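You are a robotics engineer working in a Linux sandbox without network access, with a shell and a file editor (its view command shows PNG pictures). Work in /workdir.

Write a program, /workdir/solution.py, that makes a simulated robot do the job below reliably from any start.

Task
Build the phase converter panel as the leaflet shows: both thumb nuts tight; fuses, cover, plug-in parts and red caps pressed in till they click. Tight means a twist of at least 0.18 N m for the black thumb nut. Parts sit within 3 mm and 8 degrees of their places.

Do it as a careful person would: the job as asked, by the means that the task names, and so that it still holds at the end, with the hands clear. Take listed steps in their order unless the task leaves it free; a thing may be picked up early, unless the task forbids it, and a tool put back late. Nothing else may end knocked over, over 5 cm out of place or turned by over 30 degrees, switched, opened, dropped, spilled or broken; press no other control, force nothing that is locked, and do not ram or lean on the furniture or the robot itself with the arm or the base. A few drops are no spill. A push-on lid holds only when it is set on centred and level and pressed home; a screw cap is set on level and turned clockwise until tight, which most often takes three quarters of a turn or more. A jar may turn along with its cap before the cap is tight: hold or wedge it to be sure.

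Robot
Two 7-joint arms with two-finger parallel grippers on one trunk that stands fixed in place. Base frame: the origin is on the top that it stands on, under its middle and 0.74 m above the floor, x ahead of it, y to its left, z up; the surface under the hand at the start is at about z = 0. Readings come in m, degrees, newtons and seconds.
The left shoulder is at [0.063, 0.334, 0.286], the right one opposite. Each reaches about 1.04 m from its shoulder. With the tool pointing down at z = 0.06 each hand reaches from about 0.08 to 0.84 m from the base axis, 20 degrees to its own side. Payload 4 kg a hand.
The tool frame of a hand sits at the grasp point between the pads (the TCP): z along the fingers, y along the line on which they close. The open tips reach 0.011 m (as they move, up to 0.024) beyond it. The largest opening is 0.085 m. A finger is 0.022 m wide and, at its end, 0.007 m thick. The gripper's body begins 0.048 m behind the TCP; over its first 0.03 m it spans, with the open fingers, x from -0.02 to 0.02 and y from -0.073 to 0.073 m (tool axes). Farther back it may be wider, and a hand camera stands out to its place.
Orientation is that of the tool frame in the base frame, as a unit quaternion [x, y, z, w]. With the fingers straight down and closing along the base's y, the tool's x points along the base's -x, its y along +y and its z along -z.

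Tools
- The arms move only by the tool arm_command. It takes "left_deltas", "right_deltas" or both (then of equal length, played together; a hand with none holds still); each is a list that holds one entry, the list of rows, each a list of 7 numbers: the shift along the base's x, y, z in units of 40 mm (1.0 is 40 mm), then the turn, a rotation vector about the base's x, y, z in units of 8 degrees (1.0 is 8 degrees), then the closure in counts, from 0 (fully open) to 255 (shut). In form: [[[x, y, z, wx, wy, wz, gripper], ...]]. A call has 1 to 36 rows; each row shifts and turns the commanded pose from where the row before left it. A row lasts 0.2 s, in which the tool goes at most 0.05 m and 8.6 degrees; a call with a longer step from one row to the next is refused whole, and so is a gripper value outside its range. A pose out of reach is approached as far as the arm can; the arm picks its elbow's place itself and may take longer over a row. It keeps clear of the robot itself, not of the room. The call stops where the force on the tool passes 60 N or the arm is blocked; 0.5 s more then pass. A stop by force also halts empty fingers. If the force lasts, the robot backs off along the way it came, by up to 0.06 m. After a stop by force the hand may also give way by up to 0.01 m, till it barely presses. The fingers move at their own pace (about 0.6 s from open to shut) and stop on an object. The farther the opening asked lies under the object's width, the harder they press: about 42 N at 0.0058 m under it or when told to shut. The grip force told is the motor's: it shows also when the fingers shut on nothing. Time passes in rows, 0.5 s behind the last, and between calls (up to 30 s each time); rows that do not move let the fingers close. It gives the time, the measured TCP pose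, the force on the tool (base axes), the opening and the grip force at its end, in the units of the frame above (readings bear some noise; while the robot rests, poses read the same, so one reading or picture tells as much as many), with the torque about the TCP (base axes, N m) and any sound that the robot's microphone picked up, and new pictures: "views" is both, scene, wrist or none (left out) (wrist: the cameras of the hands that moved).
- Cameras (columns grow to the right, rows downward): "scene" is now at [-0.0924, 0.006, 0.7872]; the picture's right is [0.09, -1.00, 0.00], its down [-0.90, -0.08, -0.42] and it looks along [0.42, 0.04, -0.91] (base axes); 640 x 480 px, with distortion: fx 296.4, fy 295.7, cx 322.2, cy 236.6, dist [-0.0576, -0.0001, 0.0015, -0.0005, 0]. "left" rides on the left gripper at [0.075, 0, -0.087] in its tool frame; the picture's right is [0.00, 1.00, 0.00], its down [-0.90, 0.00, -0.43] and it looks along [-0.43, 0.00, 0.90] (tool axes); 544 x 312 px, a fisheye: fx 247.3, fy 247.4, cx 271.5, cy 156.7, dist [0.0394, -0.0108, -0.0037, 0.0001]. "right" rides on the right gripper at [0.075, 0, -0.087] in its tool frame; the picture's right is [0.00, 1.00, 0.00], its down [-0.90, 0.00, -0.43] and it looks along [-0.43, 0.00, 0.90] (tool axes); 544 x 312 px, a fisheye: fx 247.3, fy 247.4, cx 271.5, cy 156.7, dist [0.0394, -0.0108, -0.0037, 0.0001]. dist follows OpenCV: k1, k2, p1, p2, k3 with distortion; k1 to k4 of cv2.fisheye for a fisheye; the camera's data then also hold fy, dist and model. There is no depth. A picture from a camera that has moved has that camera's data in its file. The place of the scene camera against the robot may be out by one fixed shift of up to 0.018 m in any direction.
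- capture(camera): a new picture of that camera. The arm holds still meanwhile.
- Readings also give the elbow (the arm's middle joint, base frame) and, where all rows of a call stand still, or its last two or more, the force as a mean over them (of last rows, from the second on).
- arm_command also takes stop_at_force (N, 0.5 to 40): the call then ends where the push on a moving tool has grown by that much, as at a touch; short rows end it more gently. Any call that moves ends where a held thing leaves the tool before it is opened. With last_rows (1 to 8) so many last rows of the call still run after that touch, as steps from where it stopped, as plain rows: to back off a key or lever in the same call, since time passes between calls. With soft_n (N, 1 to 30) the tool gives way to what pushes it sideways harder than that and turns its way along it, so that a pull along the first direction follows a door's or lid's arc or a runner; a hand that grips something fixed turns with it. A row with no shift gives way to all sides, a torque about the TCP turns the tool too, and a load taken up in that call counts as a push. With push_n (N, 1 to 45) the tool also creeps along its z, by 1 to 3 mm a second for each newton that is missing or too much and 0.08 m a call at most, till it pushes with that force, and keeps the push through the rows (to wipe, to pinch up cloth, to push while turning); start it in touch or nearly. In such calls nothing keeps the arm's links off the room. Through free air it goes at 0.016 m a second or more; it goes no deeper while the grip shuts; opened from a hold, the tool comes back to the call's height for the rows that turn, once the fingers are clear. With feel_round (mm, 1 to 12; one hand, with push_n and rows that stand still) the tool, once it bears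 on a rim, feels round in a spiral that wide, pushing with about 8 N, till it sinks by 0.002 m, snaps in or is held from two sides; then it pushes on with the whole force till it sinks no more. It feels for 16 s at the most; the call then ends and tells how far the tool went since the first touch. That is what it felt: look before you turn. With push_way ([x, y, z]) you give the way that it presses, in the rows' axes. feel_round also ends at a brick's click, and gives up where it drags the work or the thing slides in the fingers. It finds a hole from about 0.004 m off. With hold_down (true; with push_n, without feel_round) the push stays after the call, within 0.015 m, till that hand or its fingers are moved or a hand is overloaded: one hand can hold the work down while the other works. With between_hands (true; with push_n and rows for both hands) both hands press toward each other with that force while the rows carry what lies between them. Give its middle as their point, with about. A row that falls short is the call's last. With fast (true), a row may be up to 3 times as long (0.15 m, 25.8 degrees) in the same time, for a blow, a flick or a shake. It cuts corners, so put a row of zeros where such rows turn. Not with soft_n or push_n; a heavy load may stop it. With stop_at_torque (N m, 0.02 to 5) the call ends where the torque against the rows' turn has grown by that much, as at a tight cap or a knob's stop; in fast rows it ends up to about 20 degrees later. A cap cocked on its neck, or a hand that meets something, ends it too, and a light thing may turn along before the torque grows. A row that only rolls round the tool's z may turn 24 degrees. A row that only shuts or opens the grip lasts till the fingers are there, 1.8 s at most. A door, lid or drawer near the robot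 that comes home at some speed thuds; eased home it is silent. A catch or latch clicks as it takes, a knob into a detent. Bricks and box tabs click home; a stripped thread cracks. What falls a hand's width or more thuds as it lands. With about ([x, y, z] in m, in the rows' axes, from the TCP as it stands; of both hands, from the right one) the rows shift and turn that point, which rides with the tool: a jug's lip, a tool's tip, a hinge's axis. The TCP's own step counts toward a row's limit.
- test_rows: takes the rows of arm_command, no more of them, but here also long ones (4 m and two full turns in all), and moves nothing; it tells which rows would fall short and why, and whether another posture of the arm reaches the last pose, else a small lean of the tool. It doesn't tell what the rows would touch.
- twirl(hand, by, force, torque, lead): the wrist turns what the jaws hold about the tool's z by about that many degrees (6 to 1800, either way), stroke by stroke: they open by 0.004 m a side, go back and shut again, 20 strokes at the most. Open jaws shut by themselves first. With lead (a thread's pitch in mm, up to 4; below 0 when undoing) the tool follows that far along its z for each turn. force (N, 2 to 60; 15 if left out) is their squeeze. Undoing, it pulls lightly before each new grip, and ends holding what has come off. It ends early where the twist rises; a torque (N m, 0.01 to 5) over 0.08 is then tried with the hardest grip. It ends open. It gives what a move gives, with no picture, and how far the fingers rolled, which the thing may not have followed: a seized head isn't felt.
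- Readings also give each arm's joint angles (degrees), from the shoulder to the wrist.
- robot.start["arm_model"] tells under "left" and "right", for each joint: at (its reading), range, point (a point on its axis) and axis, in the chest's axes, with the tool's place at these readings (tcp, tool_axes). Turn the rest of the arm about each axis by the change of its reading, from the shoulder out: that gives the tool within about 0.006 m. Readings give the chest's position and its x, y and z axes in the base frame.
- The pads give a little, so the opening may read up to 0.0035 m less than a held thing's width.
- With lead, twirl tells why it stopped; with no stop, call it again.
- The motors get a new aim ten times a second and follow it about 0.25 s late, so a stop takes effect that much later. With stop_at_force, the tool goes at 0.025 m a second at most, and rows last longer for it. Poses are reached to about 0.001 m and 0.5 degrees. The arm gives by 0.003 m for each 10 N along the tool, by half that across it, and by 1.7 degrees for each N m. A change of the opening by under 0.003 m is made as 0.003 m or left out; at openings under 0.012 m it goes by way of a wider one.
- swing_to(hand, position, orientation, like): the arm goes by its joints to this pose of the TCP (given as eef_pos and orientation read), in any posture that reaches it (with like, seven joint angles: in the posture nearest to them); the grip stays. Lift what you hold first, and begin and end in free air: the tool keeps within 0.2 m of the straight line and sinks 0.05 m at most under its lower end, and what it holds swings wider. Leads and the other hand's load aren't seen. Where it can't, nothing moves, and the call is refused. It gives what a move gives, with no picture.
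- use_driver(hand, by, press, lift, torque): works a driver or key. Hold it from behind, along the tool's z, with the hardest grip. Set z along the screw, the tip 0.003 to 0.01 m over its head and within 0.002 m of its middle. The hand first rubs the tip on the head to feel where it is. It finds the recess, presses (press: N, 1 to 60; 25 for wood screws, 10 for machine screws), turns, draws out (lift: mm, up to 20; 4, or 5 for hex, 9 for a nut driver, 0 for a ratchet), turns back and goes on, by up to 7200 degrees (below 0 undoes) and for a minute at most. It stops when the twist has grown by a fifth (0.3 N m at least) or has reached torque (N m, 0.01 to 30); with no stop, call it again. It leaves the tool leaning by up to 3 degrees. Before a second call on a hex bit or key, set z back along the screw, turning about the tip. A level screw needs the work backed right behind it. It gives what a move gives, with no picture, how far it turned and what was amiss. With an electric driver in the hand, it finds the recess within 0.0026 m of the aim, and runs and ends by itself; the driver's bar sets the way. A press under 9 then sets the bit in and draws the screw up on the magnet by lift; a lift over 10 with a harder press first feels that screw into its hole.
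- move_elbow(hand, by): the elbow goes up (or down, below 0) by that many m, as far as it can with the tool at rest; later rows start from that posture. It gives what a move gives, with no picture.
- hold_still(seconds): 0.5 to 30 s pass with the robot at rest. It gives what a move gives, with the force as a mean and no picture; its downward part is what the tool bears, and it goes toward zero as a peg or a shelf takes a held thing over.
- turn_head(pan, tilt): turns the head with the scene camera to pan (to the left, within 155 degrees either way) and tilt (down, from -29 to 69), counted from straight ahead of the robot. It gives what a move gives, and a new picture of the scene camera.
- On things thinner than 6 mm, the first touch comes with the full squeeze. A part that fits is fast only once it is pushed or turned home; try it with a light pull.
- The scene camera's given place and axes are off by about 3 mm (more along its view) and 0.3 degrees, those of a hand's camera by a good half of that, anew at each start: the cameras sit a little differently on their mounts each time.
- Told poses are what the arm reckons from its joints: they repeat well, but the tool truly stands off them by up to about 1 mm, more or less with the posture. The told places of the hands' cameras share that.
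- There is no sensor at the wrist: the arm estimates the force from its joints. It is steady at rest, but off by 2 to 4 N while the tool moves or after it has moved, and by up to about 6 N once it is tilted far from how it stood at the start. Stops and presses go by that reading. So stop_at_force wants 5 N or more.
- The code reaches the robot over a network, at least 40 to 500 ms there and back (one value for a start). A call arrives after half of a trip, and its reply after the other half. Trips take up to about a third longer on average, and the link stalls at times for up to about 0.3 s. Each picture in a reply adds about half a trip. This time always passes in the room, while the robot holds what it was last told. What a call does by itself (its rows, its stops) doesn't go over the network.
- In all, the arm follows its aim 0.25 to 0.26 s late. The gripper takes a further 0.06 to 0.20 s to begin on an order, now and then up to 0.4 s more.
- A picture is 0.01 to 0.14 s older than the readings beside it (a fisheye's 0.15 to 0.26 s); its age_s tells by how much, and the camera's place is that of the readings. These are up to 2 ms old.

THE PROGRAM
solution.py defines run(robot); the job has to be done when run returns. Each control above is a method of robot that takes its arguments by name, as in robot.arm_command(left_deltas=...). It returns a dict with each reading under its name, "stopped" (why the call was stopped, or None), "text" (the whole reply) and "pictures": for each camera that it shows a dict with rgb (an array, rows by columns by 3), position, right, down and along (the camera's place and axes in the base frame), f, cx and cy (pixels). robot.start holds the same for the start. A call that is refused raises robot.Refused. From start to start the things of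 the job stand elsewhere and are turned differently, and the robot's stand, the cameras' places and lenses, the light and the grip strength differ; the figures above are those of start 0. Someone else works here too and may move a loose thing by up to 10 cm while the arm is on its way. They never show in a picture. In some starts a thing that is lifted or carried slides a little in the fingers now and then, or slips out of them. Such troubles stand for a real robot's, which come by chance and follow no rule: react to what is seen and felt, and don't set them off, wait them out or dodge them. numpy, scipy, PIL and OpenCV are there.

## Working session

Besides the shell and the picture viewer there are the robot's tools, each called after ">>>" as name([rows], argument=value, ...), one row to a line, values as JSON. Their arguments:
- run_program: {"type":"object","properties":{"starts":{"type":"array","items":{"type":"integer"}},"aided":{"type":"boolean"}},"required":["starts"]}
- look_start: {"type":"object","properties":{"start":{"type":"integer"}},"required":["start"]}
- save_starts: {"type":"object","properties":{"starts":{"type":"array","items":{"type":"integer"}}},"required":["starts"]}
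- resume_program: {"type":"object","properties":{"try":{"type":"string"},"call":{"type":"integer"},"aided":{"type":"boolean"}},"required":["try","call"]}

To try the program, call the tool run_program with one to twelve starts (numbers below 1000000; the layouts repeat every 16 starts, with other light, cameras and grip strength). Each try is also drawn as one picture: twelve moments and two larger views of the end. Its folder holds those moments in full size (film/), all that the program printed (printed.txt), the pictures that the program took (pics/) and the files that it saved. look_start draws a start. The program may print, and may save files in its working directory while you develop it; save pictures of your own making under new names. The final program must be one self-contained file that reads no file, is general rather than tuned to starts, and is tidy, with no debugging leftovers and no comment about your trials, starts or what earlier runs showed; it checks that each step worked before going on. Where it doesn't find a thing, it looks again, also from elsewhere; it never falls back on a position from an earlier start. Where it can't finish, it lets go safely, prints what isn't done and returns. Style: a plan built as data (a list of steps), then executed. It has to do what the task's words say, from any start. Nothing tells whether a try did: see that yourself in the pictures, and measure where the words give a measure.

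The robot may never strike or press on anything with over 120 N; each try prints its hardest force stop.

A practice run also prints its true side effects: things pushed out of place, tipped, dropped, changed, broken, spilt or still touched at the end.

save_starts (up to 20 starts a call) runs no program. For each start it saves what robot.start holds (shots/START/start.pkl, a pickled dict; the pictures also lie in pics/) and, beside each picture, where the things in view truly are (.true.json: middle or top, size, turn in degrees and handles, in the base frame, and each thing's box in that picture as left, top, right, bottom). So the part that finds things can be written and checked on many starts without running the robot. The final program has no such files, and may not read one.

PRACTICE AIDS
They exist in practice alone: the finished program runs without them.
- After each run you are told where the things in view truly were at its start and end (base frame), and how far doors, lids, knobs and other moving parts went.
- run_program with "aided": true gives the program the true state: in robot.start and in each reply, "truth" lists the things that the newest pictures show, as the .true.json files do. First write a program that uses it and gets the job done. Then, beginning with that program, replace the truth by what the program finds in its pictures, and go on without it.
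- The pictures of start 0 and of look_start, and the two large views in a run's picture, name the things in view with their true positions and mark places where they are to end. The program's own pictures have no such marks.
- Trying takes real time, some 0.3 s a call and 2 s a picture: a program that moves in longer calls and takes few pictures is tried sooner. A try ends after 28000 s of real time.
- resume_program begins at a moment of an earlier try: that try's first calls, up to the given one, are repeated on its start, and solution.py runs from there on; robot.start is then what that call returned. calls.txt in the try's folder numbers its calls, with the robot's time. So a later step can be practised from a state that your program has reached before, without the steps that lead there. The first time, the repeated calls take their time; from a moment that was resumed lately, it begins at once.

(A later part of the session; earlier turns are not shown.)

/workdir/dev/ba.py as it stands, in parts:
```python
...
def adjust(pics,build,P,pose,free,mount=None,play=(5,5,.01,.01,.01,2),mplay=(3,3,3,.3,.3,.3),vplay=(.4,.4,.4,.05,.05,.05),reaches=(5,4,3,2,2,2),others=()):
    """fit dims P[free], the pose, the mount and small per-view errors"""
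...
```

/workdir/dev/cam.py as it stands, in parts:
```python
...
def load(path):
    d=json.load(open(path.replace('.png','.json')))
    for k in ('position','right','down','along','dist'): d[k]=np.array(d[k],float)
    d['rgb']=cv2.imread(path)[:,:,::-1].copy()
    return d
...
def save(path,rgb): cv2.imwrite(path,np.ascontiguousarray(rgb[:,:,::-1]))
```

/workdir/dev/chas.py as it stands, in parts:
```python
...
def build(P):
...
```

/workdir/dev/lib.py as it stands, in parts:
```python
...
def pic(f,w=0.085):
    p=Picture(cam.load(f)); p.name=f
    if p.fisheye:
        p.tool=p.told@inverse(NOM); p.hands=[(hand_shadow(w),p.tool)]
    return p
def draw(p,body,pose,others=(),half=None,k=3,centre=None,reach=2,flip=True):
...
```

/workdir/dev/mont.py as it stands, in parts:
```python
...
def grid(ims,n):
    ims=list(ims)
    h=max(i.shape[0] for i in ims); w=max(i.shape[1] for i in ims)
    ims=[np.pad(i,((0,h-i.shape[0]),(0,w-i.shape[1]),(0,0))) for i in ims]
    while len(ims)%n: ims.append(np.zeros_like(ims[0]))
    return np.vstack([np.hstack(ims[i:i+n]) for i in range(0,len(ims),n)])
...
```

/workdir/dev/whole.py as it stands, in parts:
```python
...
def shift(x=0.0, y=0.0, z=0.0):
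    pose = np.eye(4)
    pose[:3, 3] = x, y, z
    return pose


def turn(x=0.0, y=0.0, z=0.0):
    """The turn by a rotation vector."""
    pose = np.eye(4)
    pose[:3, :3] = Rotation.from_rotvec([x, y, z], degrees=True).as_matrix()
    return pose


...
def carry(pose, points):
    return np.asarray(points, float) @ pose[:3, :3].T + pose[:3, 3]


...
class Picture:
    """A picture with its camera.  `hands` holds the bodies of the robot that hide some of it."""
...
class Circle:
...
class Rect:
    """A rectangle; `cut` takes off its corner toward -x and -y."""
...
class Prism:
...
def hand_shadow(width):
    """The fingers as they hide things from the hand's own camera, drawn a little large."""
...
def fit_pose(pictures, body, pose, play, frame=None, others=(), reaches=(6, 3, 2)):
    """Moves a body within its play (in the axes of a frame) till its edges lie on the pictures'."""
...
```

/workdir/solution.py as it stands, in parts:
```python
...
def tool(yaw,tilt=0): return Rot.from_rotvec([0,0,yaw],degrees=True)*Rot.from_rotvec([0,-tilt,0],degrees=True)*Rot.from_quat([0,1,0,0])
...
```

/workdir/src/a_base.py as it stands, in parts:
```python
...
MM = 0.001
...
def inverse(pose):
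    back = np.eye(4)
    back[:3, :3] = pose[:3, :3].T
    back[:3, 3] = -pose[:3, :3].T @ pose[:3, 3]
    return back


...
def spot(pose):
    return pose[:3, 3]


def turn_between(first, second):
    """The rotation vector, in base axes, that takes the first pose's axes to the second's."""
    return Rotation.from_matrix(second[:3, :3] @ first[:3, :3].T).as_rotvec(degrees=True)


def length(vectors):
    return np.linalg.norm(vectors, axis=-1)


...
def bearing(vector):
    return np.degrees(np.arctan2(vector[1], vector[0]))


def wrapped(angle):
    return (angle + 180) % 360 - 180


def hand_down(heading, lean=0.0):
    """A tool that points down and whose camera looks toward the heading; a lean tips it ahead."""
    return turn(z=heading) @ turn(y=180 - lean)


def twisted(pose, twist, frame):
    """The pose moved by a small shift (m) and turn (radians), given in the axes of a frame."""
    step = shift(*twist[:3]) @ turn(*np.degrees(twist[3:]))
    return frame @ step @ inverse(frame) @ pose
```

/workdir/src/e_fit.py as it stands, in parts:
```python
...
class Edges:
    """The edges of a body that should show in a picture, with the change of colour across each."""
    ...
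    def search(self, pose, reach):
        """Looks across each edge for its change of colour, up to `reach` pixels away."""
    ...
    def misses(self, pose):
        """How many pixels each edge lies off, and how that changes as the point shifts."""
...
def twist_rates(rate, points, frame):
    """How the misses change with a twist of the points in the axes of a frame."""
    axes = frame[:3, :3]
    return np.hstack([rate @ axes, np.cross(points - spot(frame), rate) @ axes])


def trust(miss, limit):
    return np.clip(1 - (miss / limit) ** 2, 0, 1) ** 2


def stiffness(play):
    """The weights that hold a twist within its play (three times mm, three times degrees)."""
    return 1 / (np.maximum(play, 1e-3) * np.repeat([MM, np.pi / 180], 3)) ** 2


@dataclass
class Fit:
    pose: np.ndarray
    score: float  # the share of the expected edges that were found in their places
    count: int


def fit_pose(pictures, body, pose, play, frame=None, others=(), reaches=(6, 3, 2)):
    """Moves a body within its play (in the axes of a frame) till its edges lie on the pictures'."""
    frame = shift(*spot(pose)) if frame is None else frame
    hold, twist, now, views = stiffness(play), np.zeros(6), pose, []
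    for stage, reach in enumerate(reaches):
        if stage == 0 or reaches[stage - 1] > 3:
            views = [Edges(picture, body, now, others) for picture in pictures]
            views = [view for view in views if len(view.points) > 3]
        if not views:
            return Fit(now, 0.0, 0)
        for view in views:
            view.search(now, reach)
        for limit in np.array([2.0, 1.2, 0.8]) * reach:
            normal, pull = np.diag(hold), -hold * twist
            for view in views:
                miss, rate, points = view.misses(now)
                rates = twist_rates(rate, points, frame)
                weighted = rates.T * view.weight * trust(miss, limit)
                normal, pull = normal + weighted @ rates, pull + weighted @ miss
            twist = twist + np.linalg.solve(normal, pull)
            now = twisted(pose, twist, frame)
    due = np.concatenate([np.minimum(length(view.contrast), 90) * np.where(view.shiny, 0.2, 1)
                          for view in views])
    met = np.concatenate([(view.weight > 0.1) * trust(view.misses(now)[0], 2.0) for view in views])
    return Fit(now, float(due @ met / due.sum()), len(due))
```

View /workdir/pics/a.png

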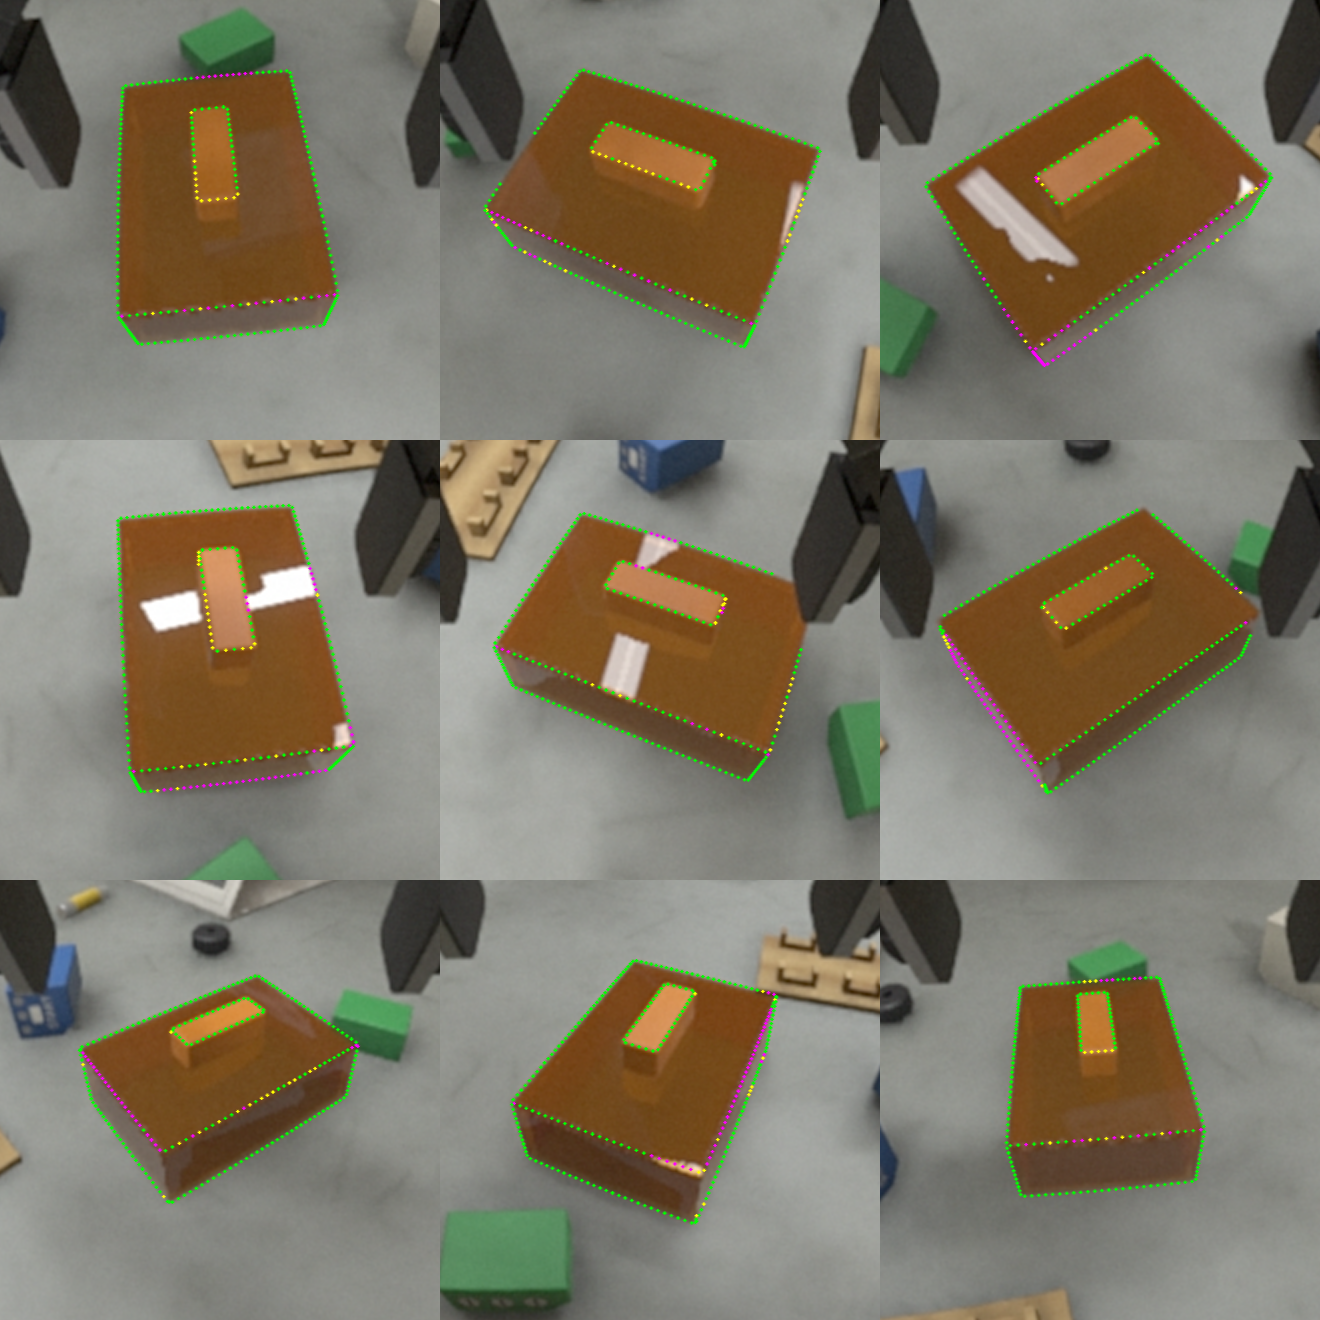

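```bash
cd /workdir/dev; cat > parts2.py <<'E'
from ba import *
R=lambda run,h:[pic(f) for f in sorted(glob.glob(f'../runs/{run}/pics/*{h}.png'))]
L=R('007_start13','left'); Rr=R('007_start13','right')
_,_,mount=pickle.load(open('chas2.2.pkl','rb'))
ims=[]
def go(pics,build,P,pose,mount,half,k,mplay=(.3,.3,.3,.03,.03,.03),**kw):
    P,pose,m=adjust(pics,build,P,pose,[],mount,mplay=mplay,reaches=(8,6,4,3),**kw)
    P,pose,m=adjust(pics,build,P,pose,list(P),m,mplay=mplay,reaches=(4,3,2,2),**kw)
    ims.extend(draw(p,build(P),pose,half=half,k=k,centre=carry(pose,[0,0,max(b.high for b in build(P))/2])) for p in pics[:3])
strap=lambda P:[Prism(Rect(P['w'],P['d']),P['lo'],P['hi'],'brown',[Circle(P['r'],i*P['p']) for i in(-1,0,1)]+[Circle(P['s'],i*P['q']) for i in(-1,1)])]
go(L[18:21],strap,dict(w=236,d=36,lo=12,hi=20,r=12,p=52,s=4,q=104),shift(.247,.535,0)@turn(z=-80),mount,150,1.5)
cap=lambda P:[Prism(Circle(P['r']),0,P['h'],'red')]
go(L[21:24],cap,dict(r=15,h=17),shift(.353,.528,0),mount,45,5)
for s,c,xy in ((slice(24,27),'black',(.366,.42)),(slice(27,30),'steel',(.455,.383))):
    cp=lambda P:[Prism(Circle(P['r']),0,P['h'],c),Prism(Circle(P['n']),P['h'],P['t'],'cream')]
    go(L[s],cp,dict(r=20,h=67,n=11,t=87),shift(*xy,0),mount,75,3)
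save('../pics/a.png',grid(ims,3))
E
time python parts2.py
```

```text
n 987 rms 0.329 pose [247.  535.3   0. ] -80.24 mount [ 0.09 -1.72  1.91] [-0.245 -0.027  0.041]
{}
sd []
view sd [0.07 0.07 0.09] [0.007 0.005 0.004]
n 995 rms 0.202 pose [247.  535.4   0. ] -80.23 mount [ 0.08 -1.73  1.91] [-0.245 -0.027  0.041]
{'w': 235.95, 'd': 36.24, 'lo': 11.85, 'hi': 20.44, 'r': 11.68, 'p': 51.97, 's': 3.52, 'q': 103.86}
sd [1.09 0.18 0.93 0.87 0.1  0.26 0.13 0.5 ]
view sd [0.05 0.05 0.1 ] [0.002 0.004 0.002]
n 251 rms 0.495 pose [353.3 529.1  -0. ] -7.87 mount [ 0.38 -1.74  1.24] [-0.248 -0.014  0.041]
{}
sd []
view sd [0.36 0.6  0.32] [0.016 0.022 0.002]
n 231 rms 0.366 pose [353.5 529.1  -0. ] -7.87 mount [ 0.53 -1.66  1.25] [-0.25  -0.008  0.042]
{'r': 14.53, 'h': 17.47}
sd [0.07 0.32]
view sd [0.46 0.52 0.32] [0.017 0.021 0.003]
n 422 rms 0.432 pose [367.  419.8  -0. ] -0.05 mount [ 0.19 -1.45  1.11] [-0.233 -0.001  0.052]
{}
sd []
view sd [0.32 0.2  0.13] [0.01  0.026 0.006]
n 404 rms 0.288 pose [367.  419.8  -0. ] -0.05 mount [ 0.2  -1.7   1.08] [-0.222  0.015  0.06 ]
{'r': 20.17, 'h': 66.05, 'n': 10.94, 't': 85.24}
sd [0.09 0.47 0.06 0.4 ]
view sd [0.31 0.2  0.12] [0.009 0.02  0.003]
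n 202 rms 0.323 pose [455.1 383.3  -0. ] 1.02 mount [ 0.06 -1.45  1.24] [-0.253 -0.024  0.044]
{}
sd []
view sd [0.1  0.08 0.11] [0.002 0.002 0.003]
n 193 rms 0.236 pose [455.1 383.3  -0. ] 1.02 mount [ 0.03 -1.48  1.24] [-0.252 -0.022  0.045]
{'r': 19.96, 'h': 66.86, 'n': 10.92, 't': 86.33}
sd [0.13 0.74 0.08 0.62]
view sd [0.12 0.08 0.12] [0.003 0.003 0.002]
real	0m1.701s
user	0m1.315s
sys	0m0.282s
```

View /workdir/pics/a.png

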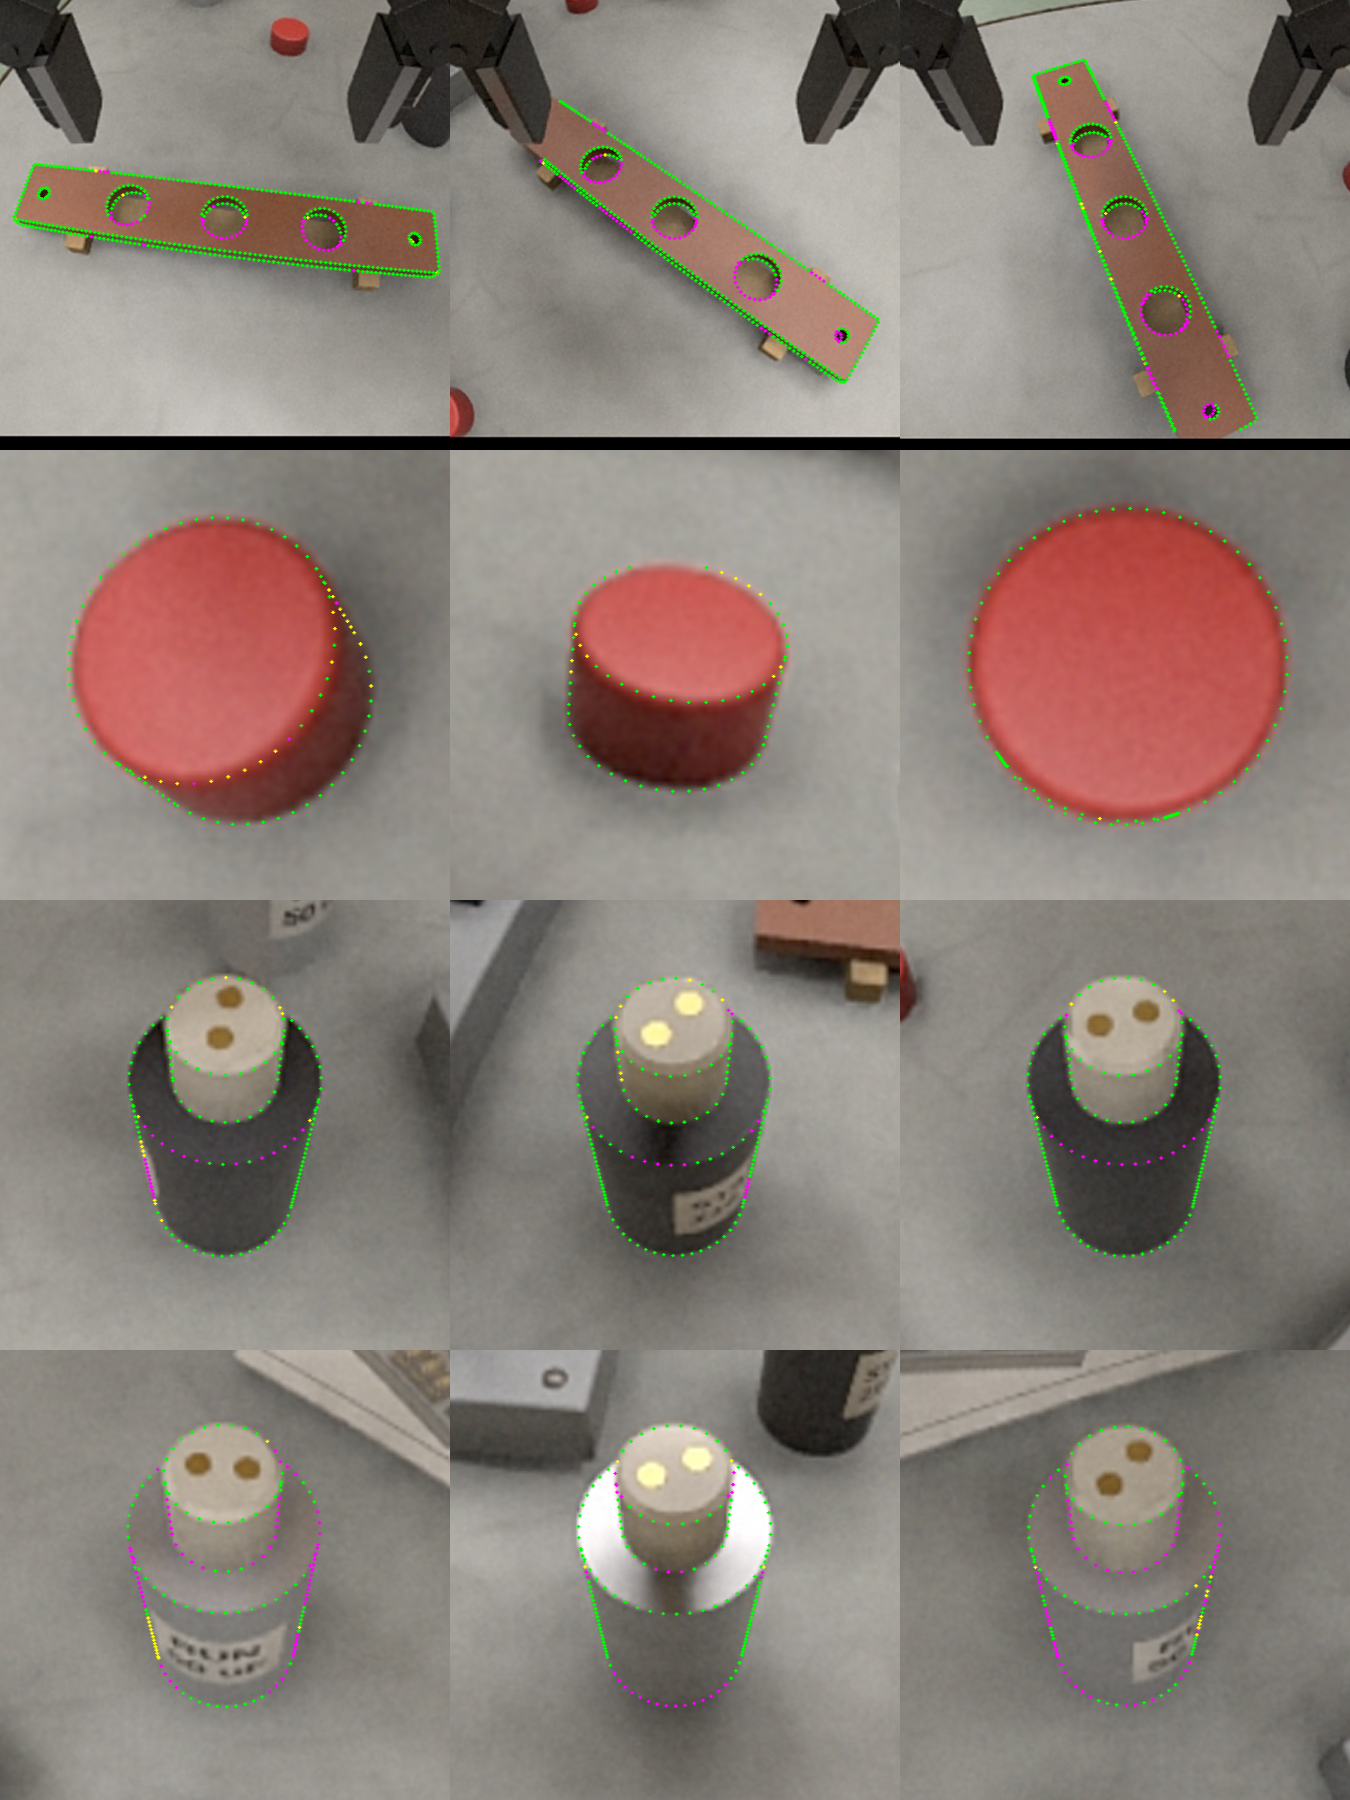

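```bash
cd /workdir/dev
python - <<'E'
import json,glob
for s in (8,11,9,7):
    T={}
    for f in glob.glob(f'../shots/{s}/pics/*.true.json'):
        for t in json.load(open(f))['things']: T[(t['name'],*t['centre'])]=t
    print(s,[(t['name'].split()[0]+t['name'].split()[-1][:3],*t['centre'][:2],t['yaw']) for t in T.values()])
E
cat ../solution.py | head -30; cat ../runs/008_start0/calls.txt | head -8
```

```text
8 [('panelcha', 0.322, -0.001, -89.0), ('runcap', 0.539, 0.387, 123.0), ('startcap', 0.512, 0.197, -24.0), ('runcap', 0.347, 0.442, -90.0), ('brownstr', 0.328, 0.286, -82.0), ('redcap', 0.057, 0.136, -26.0), ('redcap', 0.203, 0.055, -96.0), ('redcap', 0.467, 0.291, -21.0), ('blacknut', 0.471, -0.145, 176.0), ('blacknut', 0.447, -0.207, 14.0), ('whitecon', 0.474, -0.487, -8.0), ('bluerel', 0.498, -0.041, -22.0), ('greenblo', 0.41, -0.302, 147.0), ('cartridgefus', 0.14, 0.013, 166.0), ('cartridgefus', 0.367, -0.214, 30.0), ('cartridgefus', 0.327, -0.352, -116.0)]
11 [('panelcha', 0.252, -0.062, -90.0), ('runcap', 0.387, 0.22, 4.0), ('startcap', 0.325, 0.292, -110.0), ('runcap', 0.425, 0.043, -8.0), ('brownstr', 0.191, 0.254, -68.0), ('redcap', 0.424, 0.419, -81.0), ('redcap', 0.405, 0.312, 109.0), ('redcap', 0.3, 0.145, -126.0), ('blacknut', 0.37, -0.245, -81.0), ('blacknut', 0.386, -0.086, 109.0), ('whitecon', 0.555, -0.429, 50.0), ('bluerel', 0.3, -0.451, -91.0), ('greenblo', 0.306, -0.265, -128.0), ('cartridgefus', 0.481, -0.351, -100.0), ('cartridgefus', 0.403, -0.309, 42.0), ('cartridgefus', 0.3, -0.351, -34.0)]
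9 [('panelcha', 0.181, 0.017, -82.0), ('runcap', 0.393, 0.33, 136.0), ('startcap', 0.21, 0.225, 43.0), ('runcap', 0.478, 0.298, -97.0), ('brownstr', 0.285, 0.31, -90.0), ('redcap', 0.416, 0.233, -147.0), ('redcap', 0.436, 0.104, 155.0), ('redcap', 0.355, 0.463, -88.0), ('blacknut', 0.434, -0.026, -17.0), ('blacknut', 0.439, -0.096, -8.0), ('whitecon', 0.35, 0.049, 140.0), ('bluerel', 0.15, -0.235, 14.0), ('greenblo', 0.16, -0.4, -157.0), ('cartridgefus', 0.354, -0.046, 124.0), ('cartridgefus', 0.487, -0.31, 137.0), ('cartridgefus', 0.405, -0.235, -19.0)]
7 [('panelcha', 0.317, -0.047, -89.0), ('runcap', 0.356, 0.297, -72.0), ('startcap', 0.177, 0.109, 179.0), ('runcap', 0.435, 0.428, 100.0), ('brownstr', 0.224, 0.274, -100.0), ('redcap', 0.456, -0.129, 169.0), ('redcap', 0.456, 0.191, -43.0), ('redcap', 0.459, 0.288, 110.0), ('blacknut', 0.454, -0.466, -162.0), ('blacknut', 0.461, -0.188, 17.0), ('whitecon', 0.461, -0.046, -60.0), ('bluerel', 0.415, -0.382, 116.0), ('greenblo', 0.357, -0.466, -131.0), ('cartridgefus', 0.375, -0.274, -67.0), ('cartridgefus', 0.116, -0.23, 46.0), ('cartridgefus', 0.194, -0.173, -11.0)]
import numpy as np, pickle
from scipy.spatial.transform import Rotation as Rot
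def tool(yaw,tilt=0): return Rot.from_rotvec([0,0,yaw],degrees=True)*Rot.from_rotvec([0,-tilt,0],degrees=True)*Rot.from_quat([0,1,0,0])
class X:
    def __init__(s,robot):
        s.r=robot; s.st=dict(robot.start); s.T={}
        for t in s.st.get('truth',[]): s.T.setdefault(t['name'],[]).append(t)
    def show(s,hand,r,tag=''):
        s.st.update(r)
        print(tag,hand,r['time'],r['stopped'],r[hand+'_eef_pos'],r[hand+'_orientation'],r[hand+'_joint angles'],r[hand+'_width'],r[hand+'_wrist_force'],r[hand+'_grasp_force'])
        return r
    def go(s,hand,p,yaw,g=0,tilt=0,**kw):
        R=tool(yaw,tilt); st=s.st
        p0=np.array(st[hand+'_eef_pos']); R0=Rot.from_quat(st[hand+'_orientation'])
        dp=np.array(p)-p0; dr=(R*R0.inv()).as_rotvec(degrees=True)
        n=int(max(1,np.ceil(np.linalg.norm(dp)/0.04),np.ceil(np.linalg.norm(dr)/8)))
        rows=[[*(dp/n/0.04),*(dr/n/8),g]]*n+[[0,0,0,0,0,0,g]]*2
        rows=[[float(x) for x in r] for r in rows]
        return s.show(hand,s.r.arm_command(**{hand+'_deltas':[rows]},**kw),'go')
    def swing(s,hand,p,yaw,tilt=0,like=None):
        kw={} if like is None else dict(like=like)
        try: return s.show(hand,s.r.swing_to(hand=hand,position=list(p),orientation=list(tool(yaw,tilt).as_quat()),**kw),'swing')
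        except s.r.Refused as e: print('refused',e)
SIGN={'left':np.array([-1,1,1,1,1,1,1]),'right':np.array([1,1,-1,1,-1,1,-1])}
def natural(hand,p,R):
    S=np.array([0.06,0.33 if hand=='left' else -0.33,0.2858]); R=R.as_matrix(); W=np.array(p)-0.3095*R[:,2]
    d=np.linalg.norm(W-S); n=(W-S)/d; up=np.array([0,0,1.])-n*n[2]; up/=np.linalg.norm(up)
    a=(0.4208**2-0.3144**2+d*d)/(2*d); E=S+a*n+np.sqrt(max(0,0.4208**2-a*a))*up
    t1=np.arctan2(n[1],n[0]); e=np.array([np.cos(t1),np.sin(t1),0])
    t2=np.arctan2((E-S)@e,(E-S)[2]); t4=np.arctan2((W-E)@e,(W-E)[2])%(2*np.pi)-t2
1 1.8 s swing_to
2 3.1 s arm_command
3 4.5 s arm_command
4 5.8 s arm_command
5 8.4 s arm_command
6 9.7 s arm_command
7 11.1 s arm_command
8 13.7 s arm_command
```

```bash
cd /workdir/dev; cat > parts3.py <<'E'
from ba import *
R=lambda run,h:[pic(f) for f in sorted(glob.glob(f'../runs/{run}/pics/*{h}.png'))]
A=R('007_start13','right'); B=R('008_start0','right')
T=[t for f in glob.glob('../shots/13/pics/*.true.json') for t in json.load(open(f))['things']]
print({(t['name'],*t['centre'],t['yaw']) for t in T if t['name'][:2] in('bl','gr','ca')})
ims=[]
def go(pics,build,P,poses,mount,half,k,free=None,mplay=(2,2,2,.2,.2,.2),**kw):
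    pose=max((fit_pose(pics,build(P),p,(4,4,0,0,0,4),reaches=(8,4,3)) for p in poses),key=lambda f:f.score).pose
    P,pose,m=adjust(pics,build,P,pose,[],mount,mplay=mplay,reaches=(6,4,3),**kw)
    P,pose,m=adjust(pics,build,P,pose,free or list(P),m,mplay=(.5,.5,.5,.05,.05,.05),reaches=(4,3,2,2),**kw)
    ims.extend(draw(p,build(P),pose,half=half,k=k) for p in pics[:4]); return m,pose
def plug(c): return lambda P:[Prism(Rect(P['w'],P['d'],P['w']/2-P['w0']/2,cut=P['cut']),-P['h']/2,P['h']/2,c)]
lie=lambda x,y,w:[shift(x,y,w/2000)@turn(z=a)@turn(y=-90) for a in range(0,360,6)]
m,p1=go(A[1:5],plug('blue'),dict(w=34,w0=34,d=34,h=46,cut=6),lie(.569,-.187,34),None,56,3,['w','d','h','cut'])
m,p2=go(A[5:9],plug('green'),dict(w=20,w0=20,d=40,h=28,cut=6),lie(.363,-.143,20),m,56,3,['w','d','h','cut'])
m0,p3=go(B[10:14],plug('cream'),dict(w=44,w0=44,d=54,h=55,cut=6),lie(.459,-.394,44),None,70,2.4,['w','d','h','cut'])
nut=lambda P:[Prism(Circle(P['r']),0,P['h'],'black')]
go(A[9:12],nut,dict(r=13,h=16),[shift(.456,.016,0)],m,42,4); ims.append(ims[-1])
fuse=lambda P:[Prism(Circle(P['r']),-P['m'],P['m'],'yellow'),Prism(Circle(P['e']),P['m'],P['l'],'steel'),Prism(Circle(P['e']),-P['l'],-P['m'],'steel')]
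go(A[12:16],fuse,dict(r=7,m=14,e=7,l=25.5),[shift(.262,-.231,.007)@turn(z=a)@turn(y=90) for a in range(0,180,6)],m,42,4)
save('../pics/a.png',grid(ims,4))
pickle.dump((m,p1,p2,m0,p3),open('plugs.pkl','wb'))
E
time python parts3.py
```

```text
{('blue start relay', 0.569, -0.187, 0.017, -105.0), ('green terminal block', 0.363, -0.143, 0.01, -80.0), ('cartridge fuse', 0.262, -0.231, 0.007, 78.0), ('cartridge fuse', 0.564, -0.079, 0.007, -54.0), ('cartridge fuse', 0.157, 0.049, 0.007, 105.0), ('black thumb nut', 0.472, 0.173, 0.008, 44.0), ('black thumb nut', 0.456, 0.016, 0.008, -126.0)}
n 481 rms 0.445 pose [ 570.6 -185.9   17. ] -171.9 mount [-0.46  1.89 -2.09] [-0.136  0.104  0.053]
{}
sd []
view sd [0.26 0.19 0.28] [0.004 0.012 0.007]
n 483 rms 0.338 pose [ 570.6 -186.    17. ] -166.19 mount [-0.52  1.99 -2.08] [-0.144  0.113  0.058]
{'w': 34.2, 'd': 34.0, 'h': 45.97, 'cut': -0.01}
sd [0.52 0.17 0.24 0.82]
view sd [0.24 0.19 0.22] [0.007 0.011 0.005]
n 358 rms 0.409 pose [ 364.8 -142.5   10. ] -179.84 mount [-0.37  1.83 -2.38] [-0.197  0.182  0.085]
{}
sd []
view sd [0.16 0.09 0.15] [0.005 0.007 0.002]
n 361 rms 0.341 pose [ 364.7 -142.5   10. ] 178.54 mount [-0.37  1.71 -2.38] [-0.199  0.184  0.086]
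{'w': 19.73, 'd': 40.22, 'h': 27.88, 'cut': 1.05}
sd [0.35 0.2  0.16 0.64]
view sd [0.17 0.09 0.11] [0.004 0.008 0.002]
n 365 rms 0.593 pose [ 459.9 -392.    22. ] 111.36 mount [-1.43  1.86 -3.42] [-0.006  0.124  0.161]
{}
sd []
view sd [0.17 0.33 0.3 ] [0.013 0.013 0.01 ]
n 370 rms 0.219 pose [ 459.9 -392.2   22. ] 119.17 mount [-1.35  1.87 -3.42] [0.003 0.126 0.16 ]
{'w': 43.93, 'd': 55.05, 'h': 53.96, 'cut': 6.0}
sd [0.73 0.26 0.26 3.  ]
view sd [0.22 0.13 0.17] [0.013 0.01  0.004]
n 145 rms 0.737 pose [456.9  16.7  -0. ] -10.7 mount [-0.33  1.02 -4.37] [-0.266  0.174  0.078]
{}
sd []
view sd [0.13 0.1  0.09] [0.002 0.005 0.001]
n 186 rms 0.216 pose [457.2  16.8   0. ] -10.7 mount [-0.37 -0.43 -4.27] [-0.227  0.173  0.078]
{'r': 14.28, 'h': 10.02}
sd [0.1 0.4]
view sd [0.07 0.06 0.03] [0.003 0.003 0.   ]
n 235 rms 0.297 pose [ 263.8 -229.6    7. ] -11.89 mount [-0.41  2.13 -1.42] [-0.211  0.159  0.094]
{}
sd []
view sd [0.1  0.1  0.04] [0.004 0.004 0.001]
n 253 rms 0.203 pose [ 263.8 -229.6    7. ] -10.63 mount [-0.37  2.25 -1.43] [-0.215  0.159  0.094]
{'r': 7.19, 'm': 14.08, 'e': 7.1, 'l': 24.75}
sd [0.08 0.09 0.19 0.18]
view sd [0.11 0.11 0.04] [0.005 0.005 0.001]
real	0m6.308s
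user	0m6.261s
sys	0m0.060s
```

View /workdir/pics/a.png

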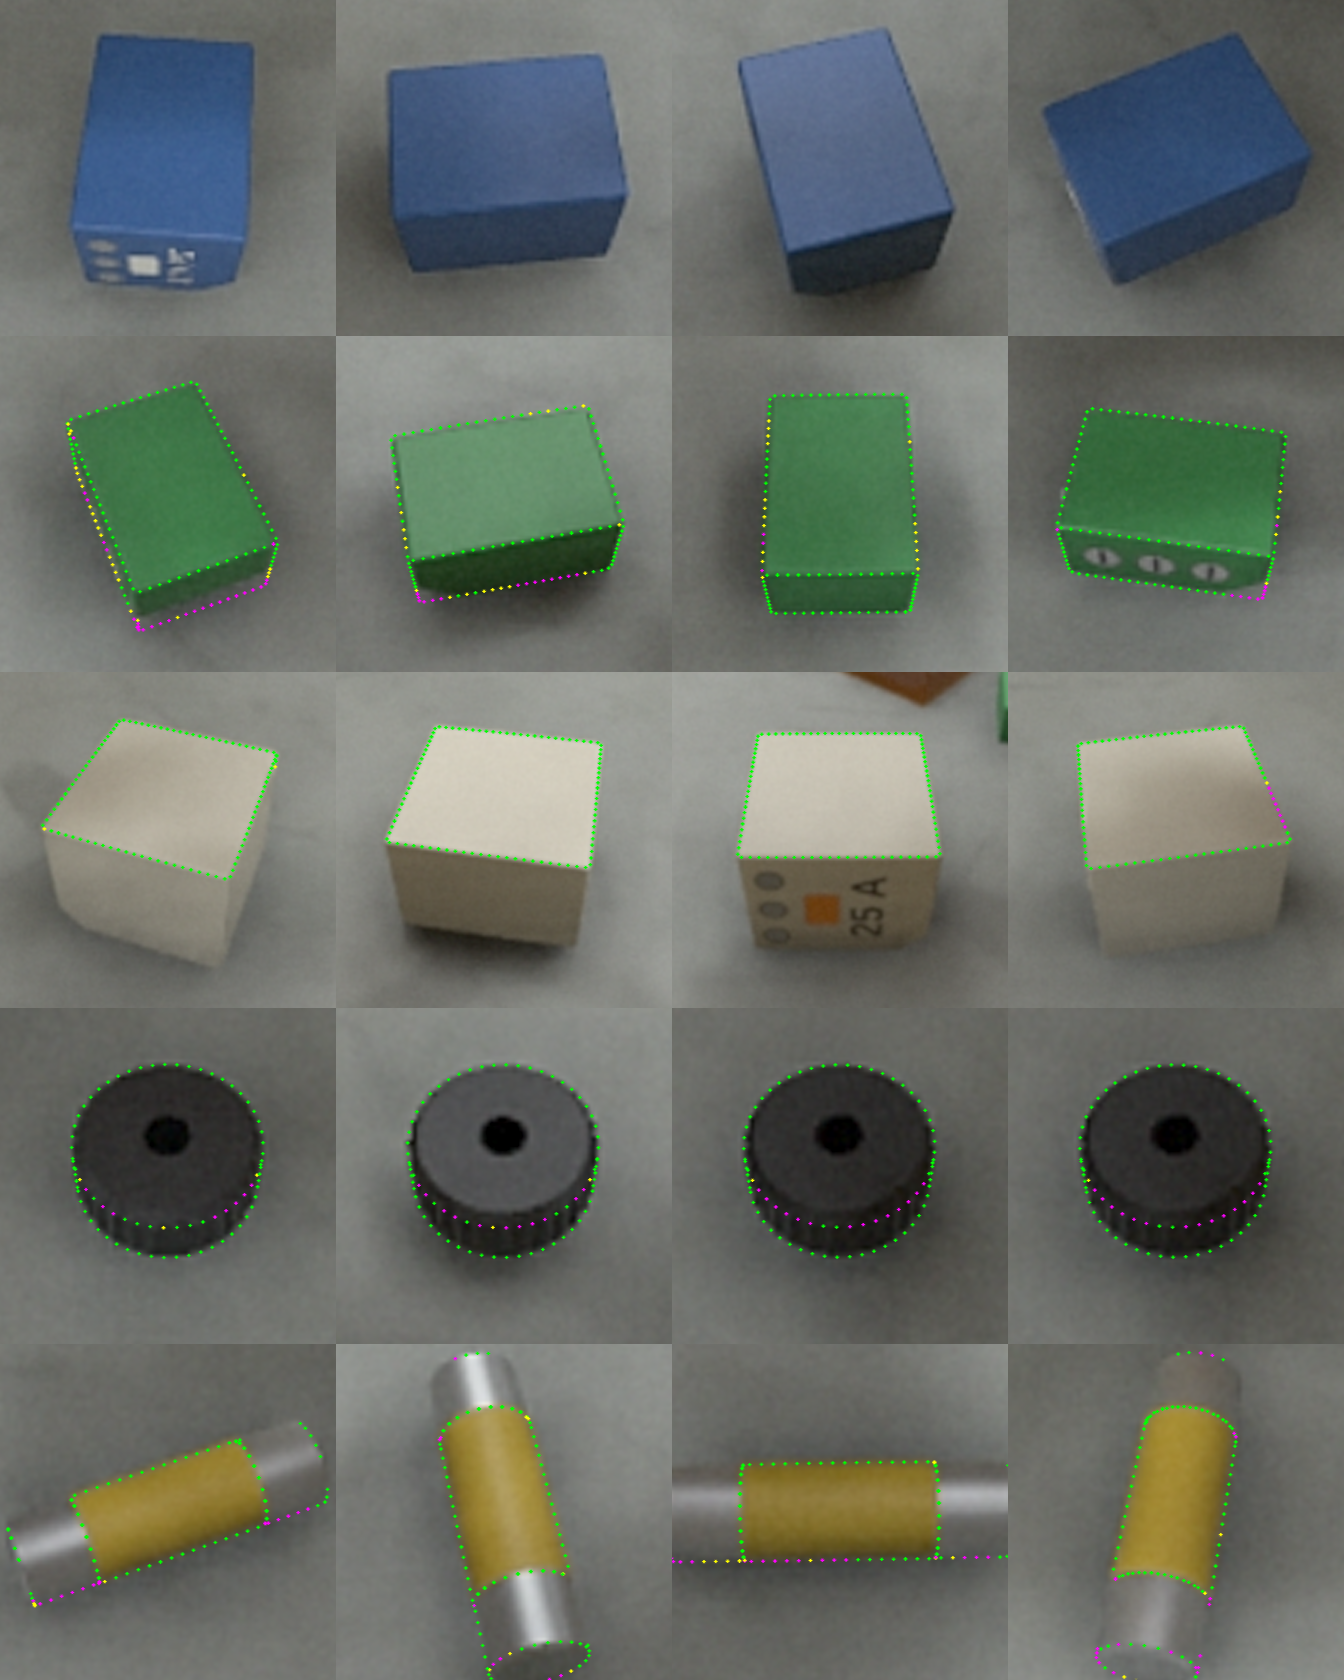

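```bash
cd /workdir; python - <<'E'
import re
s=open('src/e_fit.py').read()
i=s.index('@dataclass\nclass Fit')
s=s[:i]+'''@dataclass
class Fit:
    pose: np.ndarray
    score: float  # the share of the expected edges that were found in their places
    count: int


def normal_equations(view, pose, frame, limit):
    miss, rate, points = view.misses(pose)
    rates = twist_rates(rate, points, frame)
    weighted = rates.T * view.weight * trust(miss, limit)
    return weighted @ rates, weighted @ miss


def fit_pose(pictures, body, pose, play, frame=None, others=(), reaches=(6, 3, 2)):
    """Moves a body within its play (in the axes of a frame) till its edges lie on the pictures'."""
    frame = shift(*spot(pose)) if frame is None else frame
    hold, twist, now, views = stiffness(play), np.zeros(6), pose, []
    for stage, reach in enumerate(reaches):
        if stage == 0 or reaches[stage - 1] > 3:
            views = [Edges(picture, body, now, others) for picture in pictures]
            views = [view for view in views if len(view.points) > 3]
        if not views:
            return Fit(now, 0.0, 0)
        for view in views:
            view.search(now, reach)
        for limit in np.array([2.0, 1.2, 0.8]) * reach:
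            normal, pull = map(sum, zip(*(normal_equations(view, now, frame, limit) for view in views)))
            twist = twist + np.linalg.solve(normal + np.diag(hold), pull - hold * twist)
            now = twisted(pose, twist, frame)
    due = np.concatenate([np.minimum(length(view.contrast), 90) * np.where(view.shiny, 0.2, 1)
                          for view in views])
    met = np.concatenate([(view.weight > 0.1) * trust(view.misses(now)[0], 2.0) for view in views])
    return Fit(now, float(due @ met / due.sum()), len(due))


def fit_mount(sightings, pose):
    """A hand camera's true place on its mount, from (told camera, fitted pose) of a thing at rest.

    Gives the mount's correction, the thing's pose and by how much the sightings still disagree.
    """
    def solved(values):
        return twisted(np.eye(4), values[:6], np.eye(4)), twisted(pose, values[6:], pose)

    def disagreement(values):
        mount, thing = solved(values)
        gaps = [inverse(thing) @ told @ mount @ inverse(told) @ seen for told, seen in sightings]
        return np.array([[*spot(gap) / MM, *turn_between(np.eye(4), gap) * 3] for gap in gaps])

    hold = np.sqrt(np.concatenate([stiffness([3, 3, 3, .3, .3, .3]), stiffness([20, 20, 0, 0, 0, 5])]))
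    best = least_squares(lambda scaled: np.concatenate([disagreement(scaled / hold).ravel() / 0.3, scaled]),
                         np.zeros(12)).x / hold
    return *solved(best), float(np.abs(disagreement(best)).max())
'''
open('src/e_fit.py','w').write(s)
s=open('src/a_base.py').read()
s=s.replace("from scipy.spatial.transform","from scipy.optimize import least_squares\nfrom scipy.spatial.transform")
open('src/a_base.py','w').write(s)
E
cat > dev/models0.py <<'E'
def chassis_body():
    body = [Prism(Rect(299, 169), 0, 30, "plate")]
    for x in (-52, 0, 52):
        body.append(Prism(Circle(23.8, x, 46), 30, 42, "black", [Circle(20.7, x, 46)]))
    for x, width, depth, strip, apart in ((-112, 44, 54, 22, 13.5), (-48, 34, 34, 17, 8.5), (125, 20, 40, 10, 10)):
        body += [Prism(Rect(width + 8, depth + 8, x, -40), 30, 41.6, "black", [Rect(width + 1.6, depth + 1.6, x, -40, cut=6)]),
                 Prism(Rect(width + 2, depth + 2, x, -40), 30, 33.4, "black")]
        body += [Prism(Rect(strip, 4, x, side * apart - 40), 33.4, 33.6, "gold") for side in (-1, 1)]
    body.append(Prism(Rect(92.5, 62.6, 44, -40), 30, 37.7, "black"))
    for side in (-1, 1):
        body += [Prism(Circle(6.6, side * 104, 46), 30, 97, "steel"), Prism(Circle(3, side * 104, 46), 97, 112, "steel")]
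        for x in (12, 44, 76):
            y = side * 20.75 - 40
            body += [Prism(Rect(13, 9.7, x, y), 37.7, 43, "gold"), Prism(Rect(9.4, 2.5, x, side * 27.5 - 40), 37.7, 50.5, "gold")]
            body += [Prism(Rect(1.5, 9.7, x + jaw, y), 43, 54.4, "gold") for jaw in (-9.7, 9.7)]
    return body
CHASSIS=chassis_body()
COVER=[Prism(Rect(100.5,70.4),0,33,'amber'),Prism(Rect(39,13),33,47,'orange')]
FUSE=[Prism(Circle(7),-14,14,'yellow'),Prism(Circle(7),14,25.2,'steel'),Prism(Circle(7),-25.2,-14,'steel')]
E
cat > dev/exbase.py <<'E'
import pickle
NOM=np.eye(4); NOM[:3,:3]=Rotation.from_matrix(np.array([[0,1,0],[-0.902,0,-0.4317],[-0.4317,0,0.902]]).T).as_matrix(); NOM[:3,3]=[0.0745,0,-0.0875]
SIGN={'left':np.array([-1,1,1,1,1,1,1]),'right':np.array([1,1,-1,1,-1,1,-1])}
def natural(hand,T):
    S=np.array([0.06,0.33 if hand=='left' else -0.33,0.2858]); R=T[:3,:3]; W=spot(T)-0.3095*R[:,2]
    d=np.linalg.norm(W-S); n=(W-S)/d; up=np.array([0,0,1.])-n*n[2]; up/=np.linalg.norm(up)
    a=(0.4208**2-0.3144**2+d*d)/(2*d); E=S+a*n+np.sqrt(max(0,0.4208**2-a*a))*up
    t1=np.arctan2(n[1],n[0]); e=np.array([np.cos(t1),np.sin(t1),0])
    t2=np.arctan2((E-S)@e,(E-S)[2]); t4=np.arctan2((W-E)@e,(W-E)[2])%(2*np.pi)-t2
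    L=Rotation.from_euler('ZY',[t1,t2+t4]).as_matrix().T@R@np.diag([-1,-1,1])
    t5,t6,t7=Rotation.from_matrix(L).as_euler('ZYZ')
    if abs(t5)>np.pi/2: t5,t6,t7=t5+np.pi,-t6,t7+np.pi
    q=np.degrees([t1,t2,0,t4,t5,t6,t7])*SIGN[hand]
    return [float(v) for v in np.clip((q+180)%360-180,-170,170)]
def G(w): return float(np.clip(255*(1-w/0.085),0,255))
r1=lambda v:np.round(v,1).tolist()
class H:
    def __init__(s,robot,hand,g=0):
        s.r=robot; s.h=hand; s.st=dict(robot.start); s.cmd=s.pose; s.g=g; s.mount=np.eye(4)
    @property
    def pose(s):
        T=shift(*s.st[s.h+'_eef_pos']); T[:3,:3]=Rotation.from_quat(s.st[s.h+'_orientation']).as_matrix(); return T
    def show(s,r,tag,full=False):
        s.st.update(r); h=s.h
        if tag: print(tag,r['time'],r['stopped'],'p',r1(spot(s.pose)/MM),'d',r1((spot(s.pose)-spot(s.cmd))/MM),r1(turn_between(s.cmd,s.pose)),'w',r[h+'_width'],r[h+'_grasp_force'],'F',r[h+'_wrist_force'],'T',r[h+'_wrist_torque'],{k:v for k,v in r.items() if not k.startswith(('left','right','chest','head')) and k not in('time','text','pictures','truth','stopped')})
        if full: print('   ',r['text'])
        return r
    def rows(s,rows,tag='',full=False,**kw):
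        r=s.show(s.r.arm_command(**{s.h+'_deltas':[[[float(x) for x in r] for r in rows]]},**kw),tag,full)
        if r['stopped'] or 'push_n' in kw: s.cmd=s.pose
        return r
    def go(s,T,g=None,tag='',step=0.04,rest=1,**kw):
        if g is not None: s.g=g
        dp=spot(T)-spot(s.cmd); dr=turn_between(s.cmd,T)
        n=int(max(1,np.ceil(length(dp)/step),np.ceil(length(dr)/8))); s.cmd=T
        return s.rows([[*(dp/n/0.04),*(dr/n/8),s.g]]*n+[[0,0,0,0,0,0,s.g]]*rest,tag,**kw)
    def grip(s,g,tag=''): s.g=g; return s.rows([[0,0,0,0,0,0,g]],tag)
    def swing(s,T,tag=''):
        s.cmd=T
        return s.show(s.r.swing_to(hand=s.h,position=spot(T).tolist(),orientation=Rotation.from_matrix(T[:3,:3]).as_quat().tolist(),like=natural(s.h,T)),tag)
    def over(s,T,z=0.22):
        a=s.cmd.copy(); a[2,3]=max(z,a[2,3]); s.go(a); b=T.copy(); b[2,3]=max(z,b[2,3]); s.swing(b)
    def look(s):
        r=s.r.capture(camera=s.h); p=Picture(r['pictures'][s.h]); p.tool=p.told@inverse(NOM); p.pose=p.told@s.mount
        p.hands=[(hand_shadow(s.st[s.h+'_width']),p.tool)]; return p
    def calibrate(s,C,heads):
        S=[]
        for hd in heads:
            T=shift(*spot(C)[:2],0.21)@turn(z=hd)@shift(x=0.015)@hand_down(0); s.over(T); s.go(T); p=s.look()
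            f=fit_pose([p],CHASSIS,C,(6,6,4,1,1,2),reaches=(8,4,2,2)); S.append((p.told,f.pose)); print('cal',round(f.score,2),f.count,r1(spot(f.pose)/MM),r1(turn_between(C,f.pose)))
        s.mount,C,e=fit_mount(S,C); print('mount',r1(spot(s.mount)/MM),turn_between(np.eye(4),s.mount).round(2),'C',r1(spot(C)/MM),round(bearing(C[:3,0]),2),e)
        return C
    def probe(s,n,dz=1,limit=50,tag='  '):
        f0=s.st[s.h+'_wrist_force'][2]
        for i in range(n):
            r=s.go(shift(z=-dz*MM)@s.cmd,tag=tag,rest=2)
            if r['stopped'] or abs(r[s.h+'_wrist_force'][2]-f0)>limit: break
def fl(T): return r1(spot(T)/MM)
E
cat > mk.sh <<'E'
#!/bin/bash
cd /workdir; cat src/*.py "$@" > solution.py; python -c "import ast;ast.parse(open('solution.py').read())"
E
chmod +x mk.sh
cat > dev/e1.py <<'E'
def run(robot):
    R=H(robot,'right'); L=H(robot,'left')
    L.swing(shift(0.3,0.6,0.3)@hand_down(45))
    C=shift(0.322,-0.001,0)@turn(z=-89)
    C=R.calibrate(C,(-60,20,100,180))
    for i,(x,y,a) in enumerate([(0.367,-0.214,30),(0.327,-0.352,-116),(0.14,0.013,166)]):
        hd=wrapped(a+90); hd=hd if -70<hd<120 else wrapped(hd+180)
        T=shift(x,y,0.026)@hand_down(hd); R.over(T); R.go(shift(z=0.05)@T,G(0.05)); p=R.look()
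        F=shift(x,y,.007)@turn(z=hd)@turn(y=90)
        f=fit_pose([p],FUSE,F,(5,5,0,0,0,5),reaches=(8,4,2)); print('fuse',f.score,fl(f.pose),bearing(f.pose[:3,2]),hd)
        T=shift(*spot(f.pose)[:2],0.026)@hand_down(bearing(f.pose[:3,2])); R.go(T,G(0.03),'down'); R.grip(255,'grip'); held=inverse(R.cmd)@f.pose
        R.go(shift(z=0.06)@T,tag='up'); p=R.look()
        f=fit_pose([p],FUSE,p.tool@held,(3,1,3,1,5,1),frame=p.tool@shift(*spot(held))); print('held',f.score,fl(held),fl(inverse(p.tool)@f.pose))
        off=[(0,0),(2,0),(0,2)][i]
        S=C@shift((12+32*i+off[0])*MM,(-40+off[1])*MM,0.05+0.019)@hand_down(90)
        R.over(S); R.go(shift(z=0.03)@S); p=R.look()
        f=fit_pose([p],CHASSIS,C,(2,2,1,.1,.1,1)); print('chassis',f.score,fl(f.pose),bearing(f.pose[:3,0]))
        R.go(shift(z=0.014)@S,tag='hover',full=i==0)
        R.probe(12,2,45); R.look()
        R.go(shift(z=0.003)@R.pose,G(0.024),'open',rest=3); R.go(shift(z=0.05)@S); R.look()
    robot.capture(camera='scene')
E
./mk.sh dev/models0.py dev/exbase.py dev/e1.py
```

```text
(no output)
```

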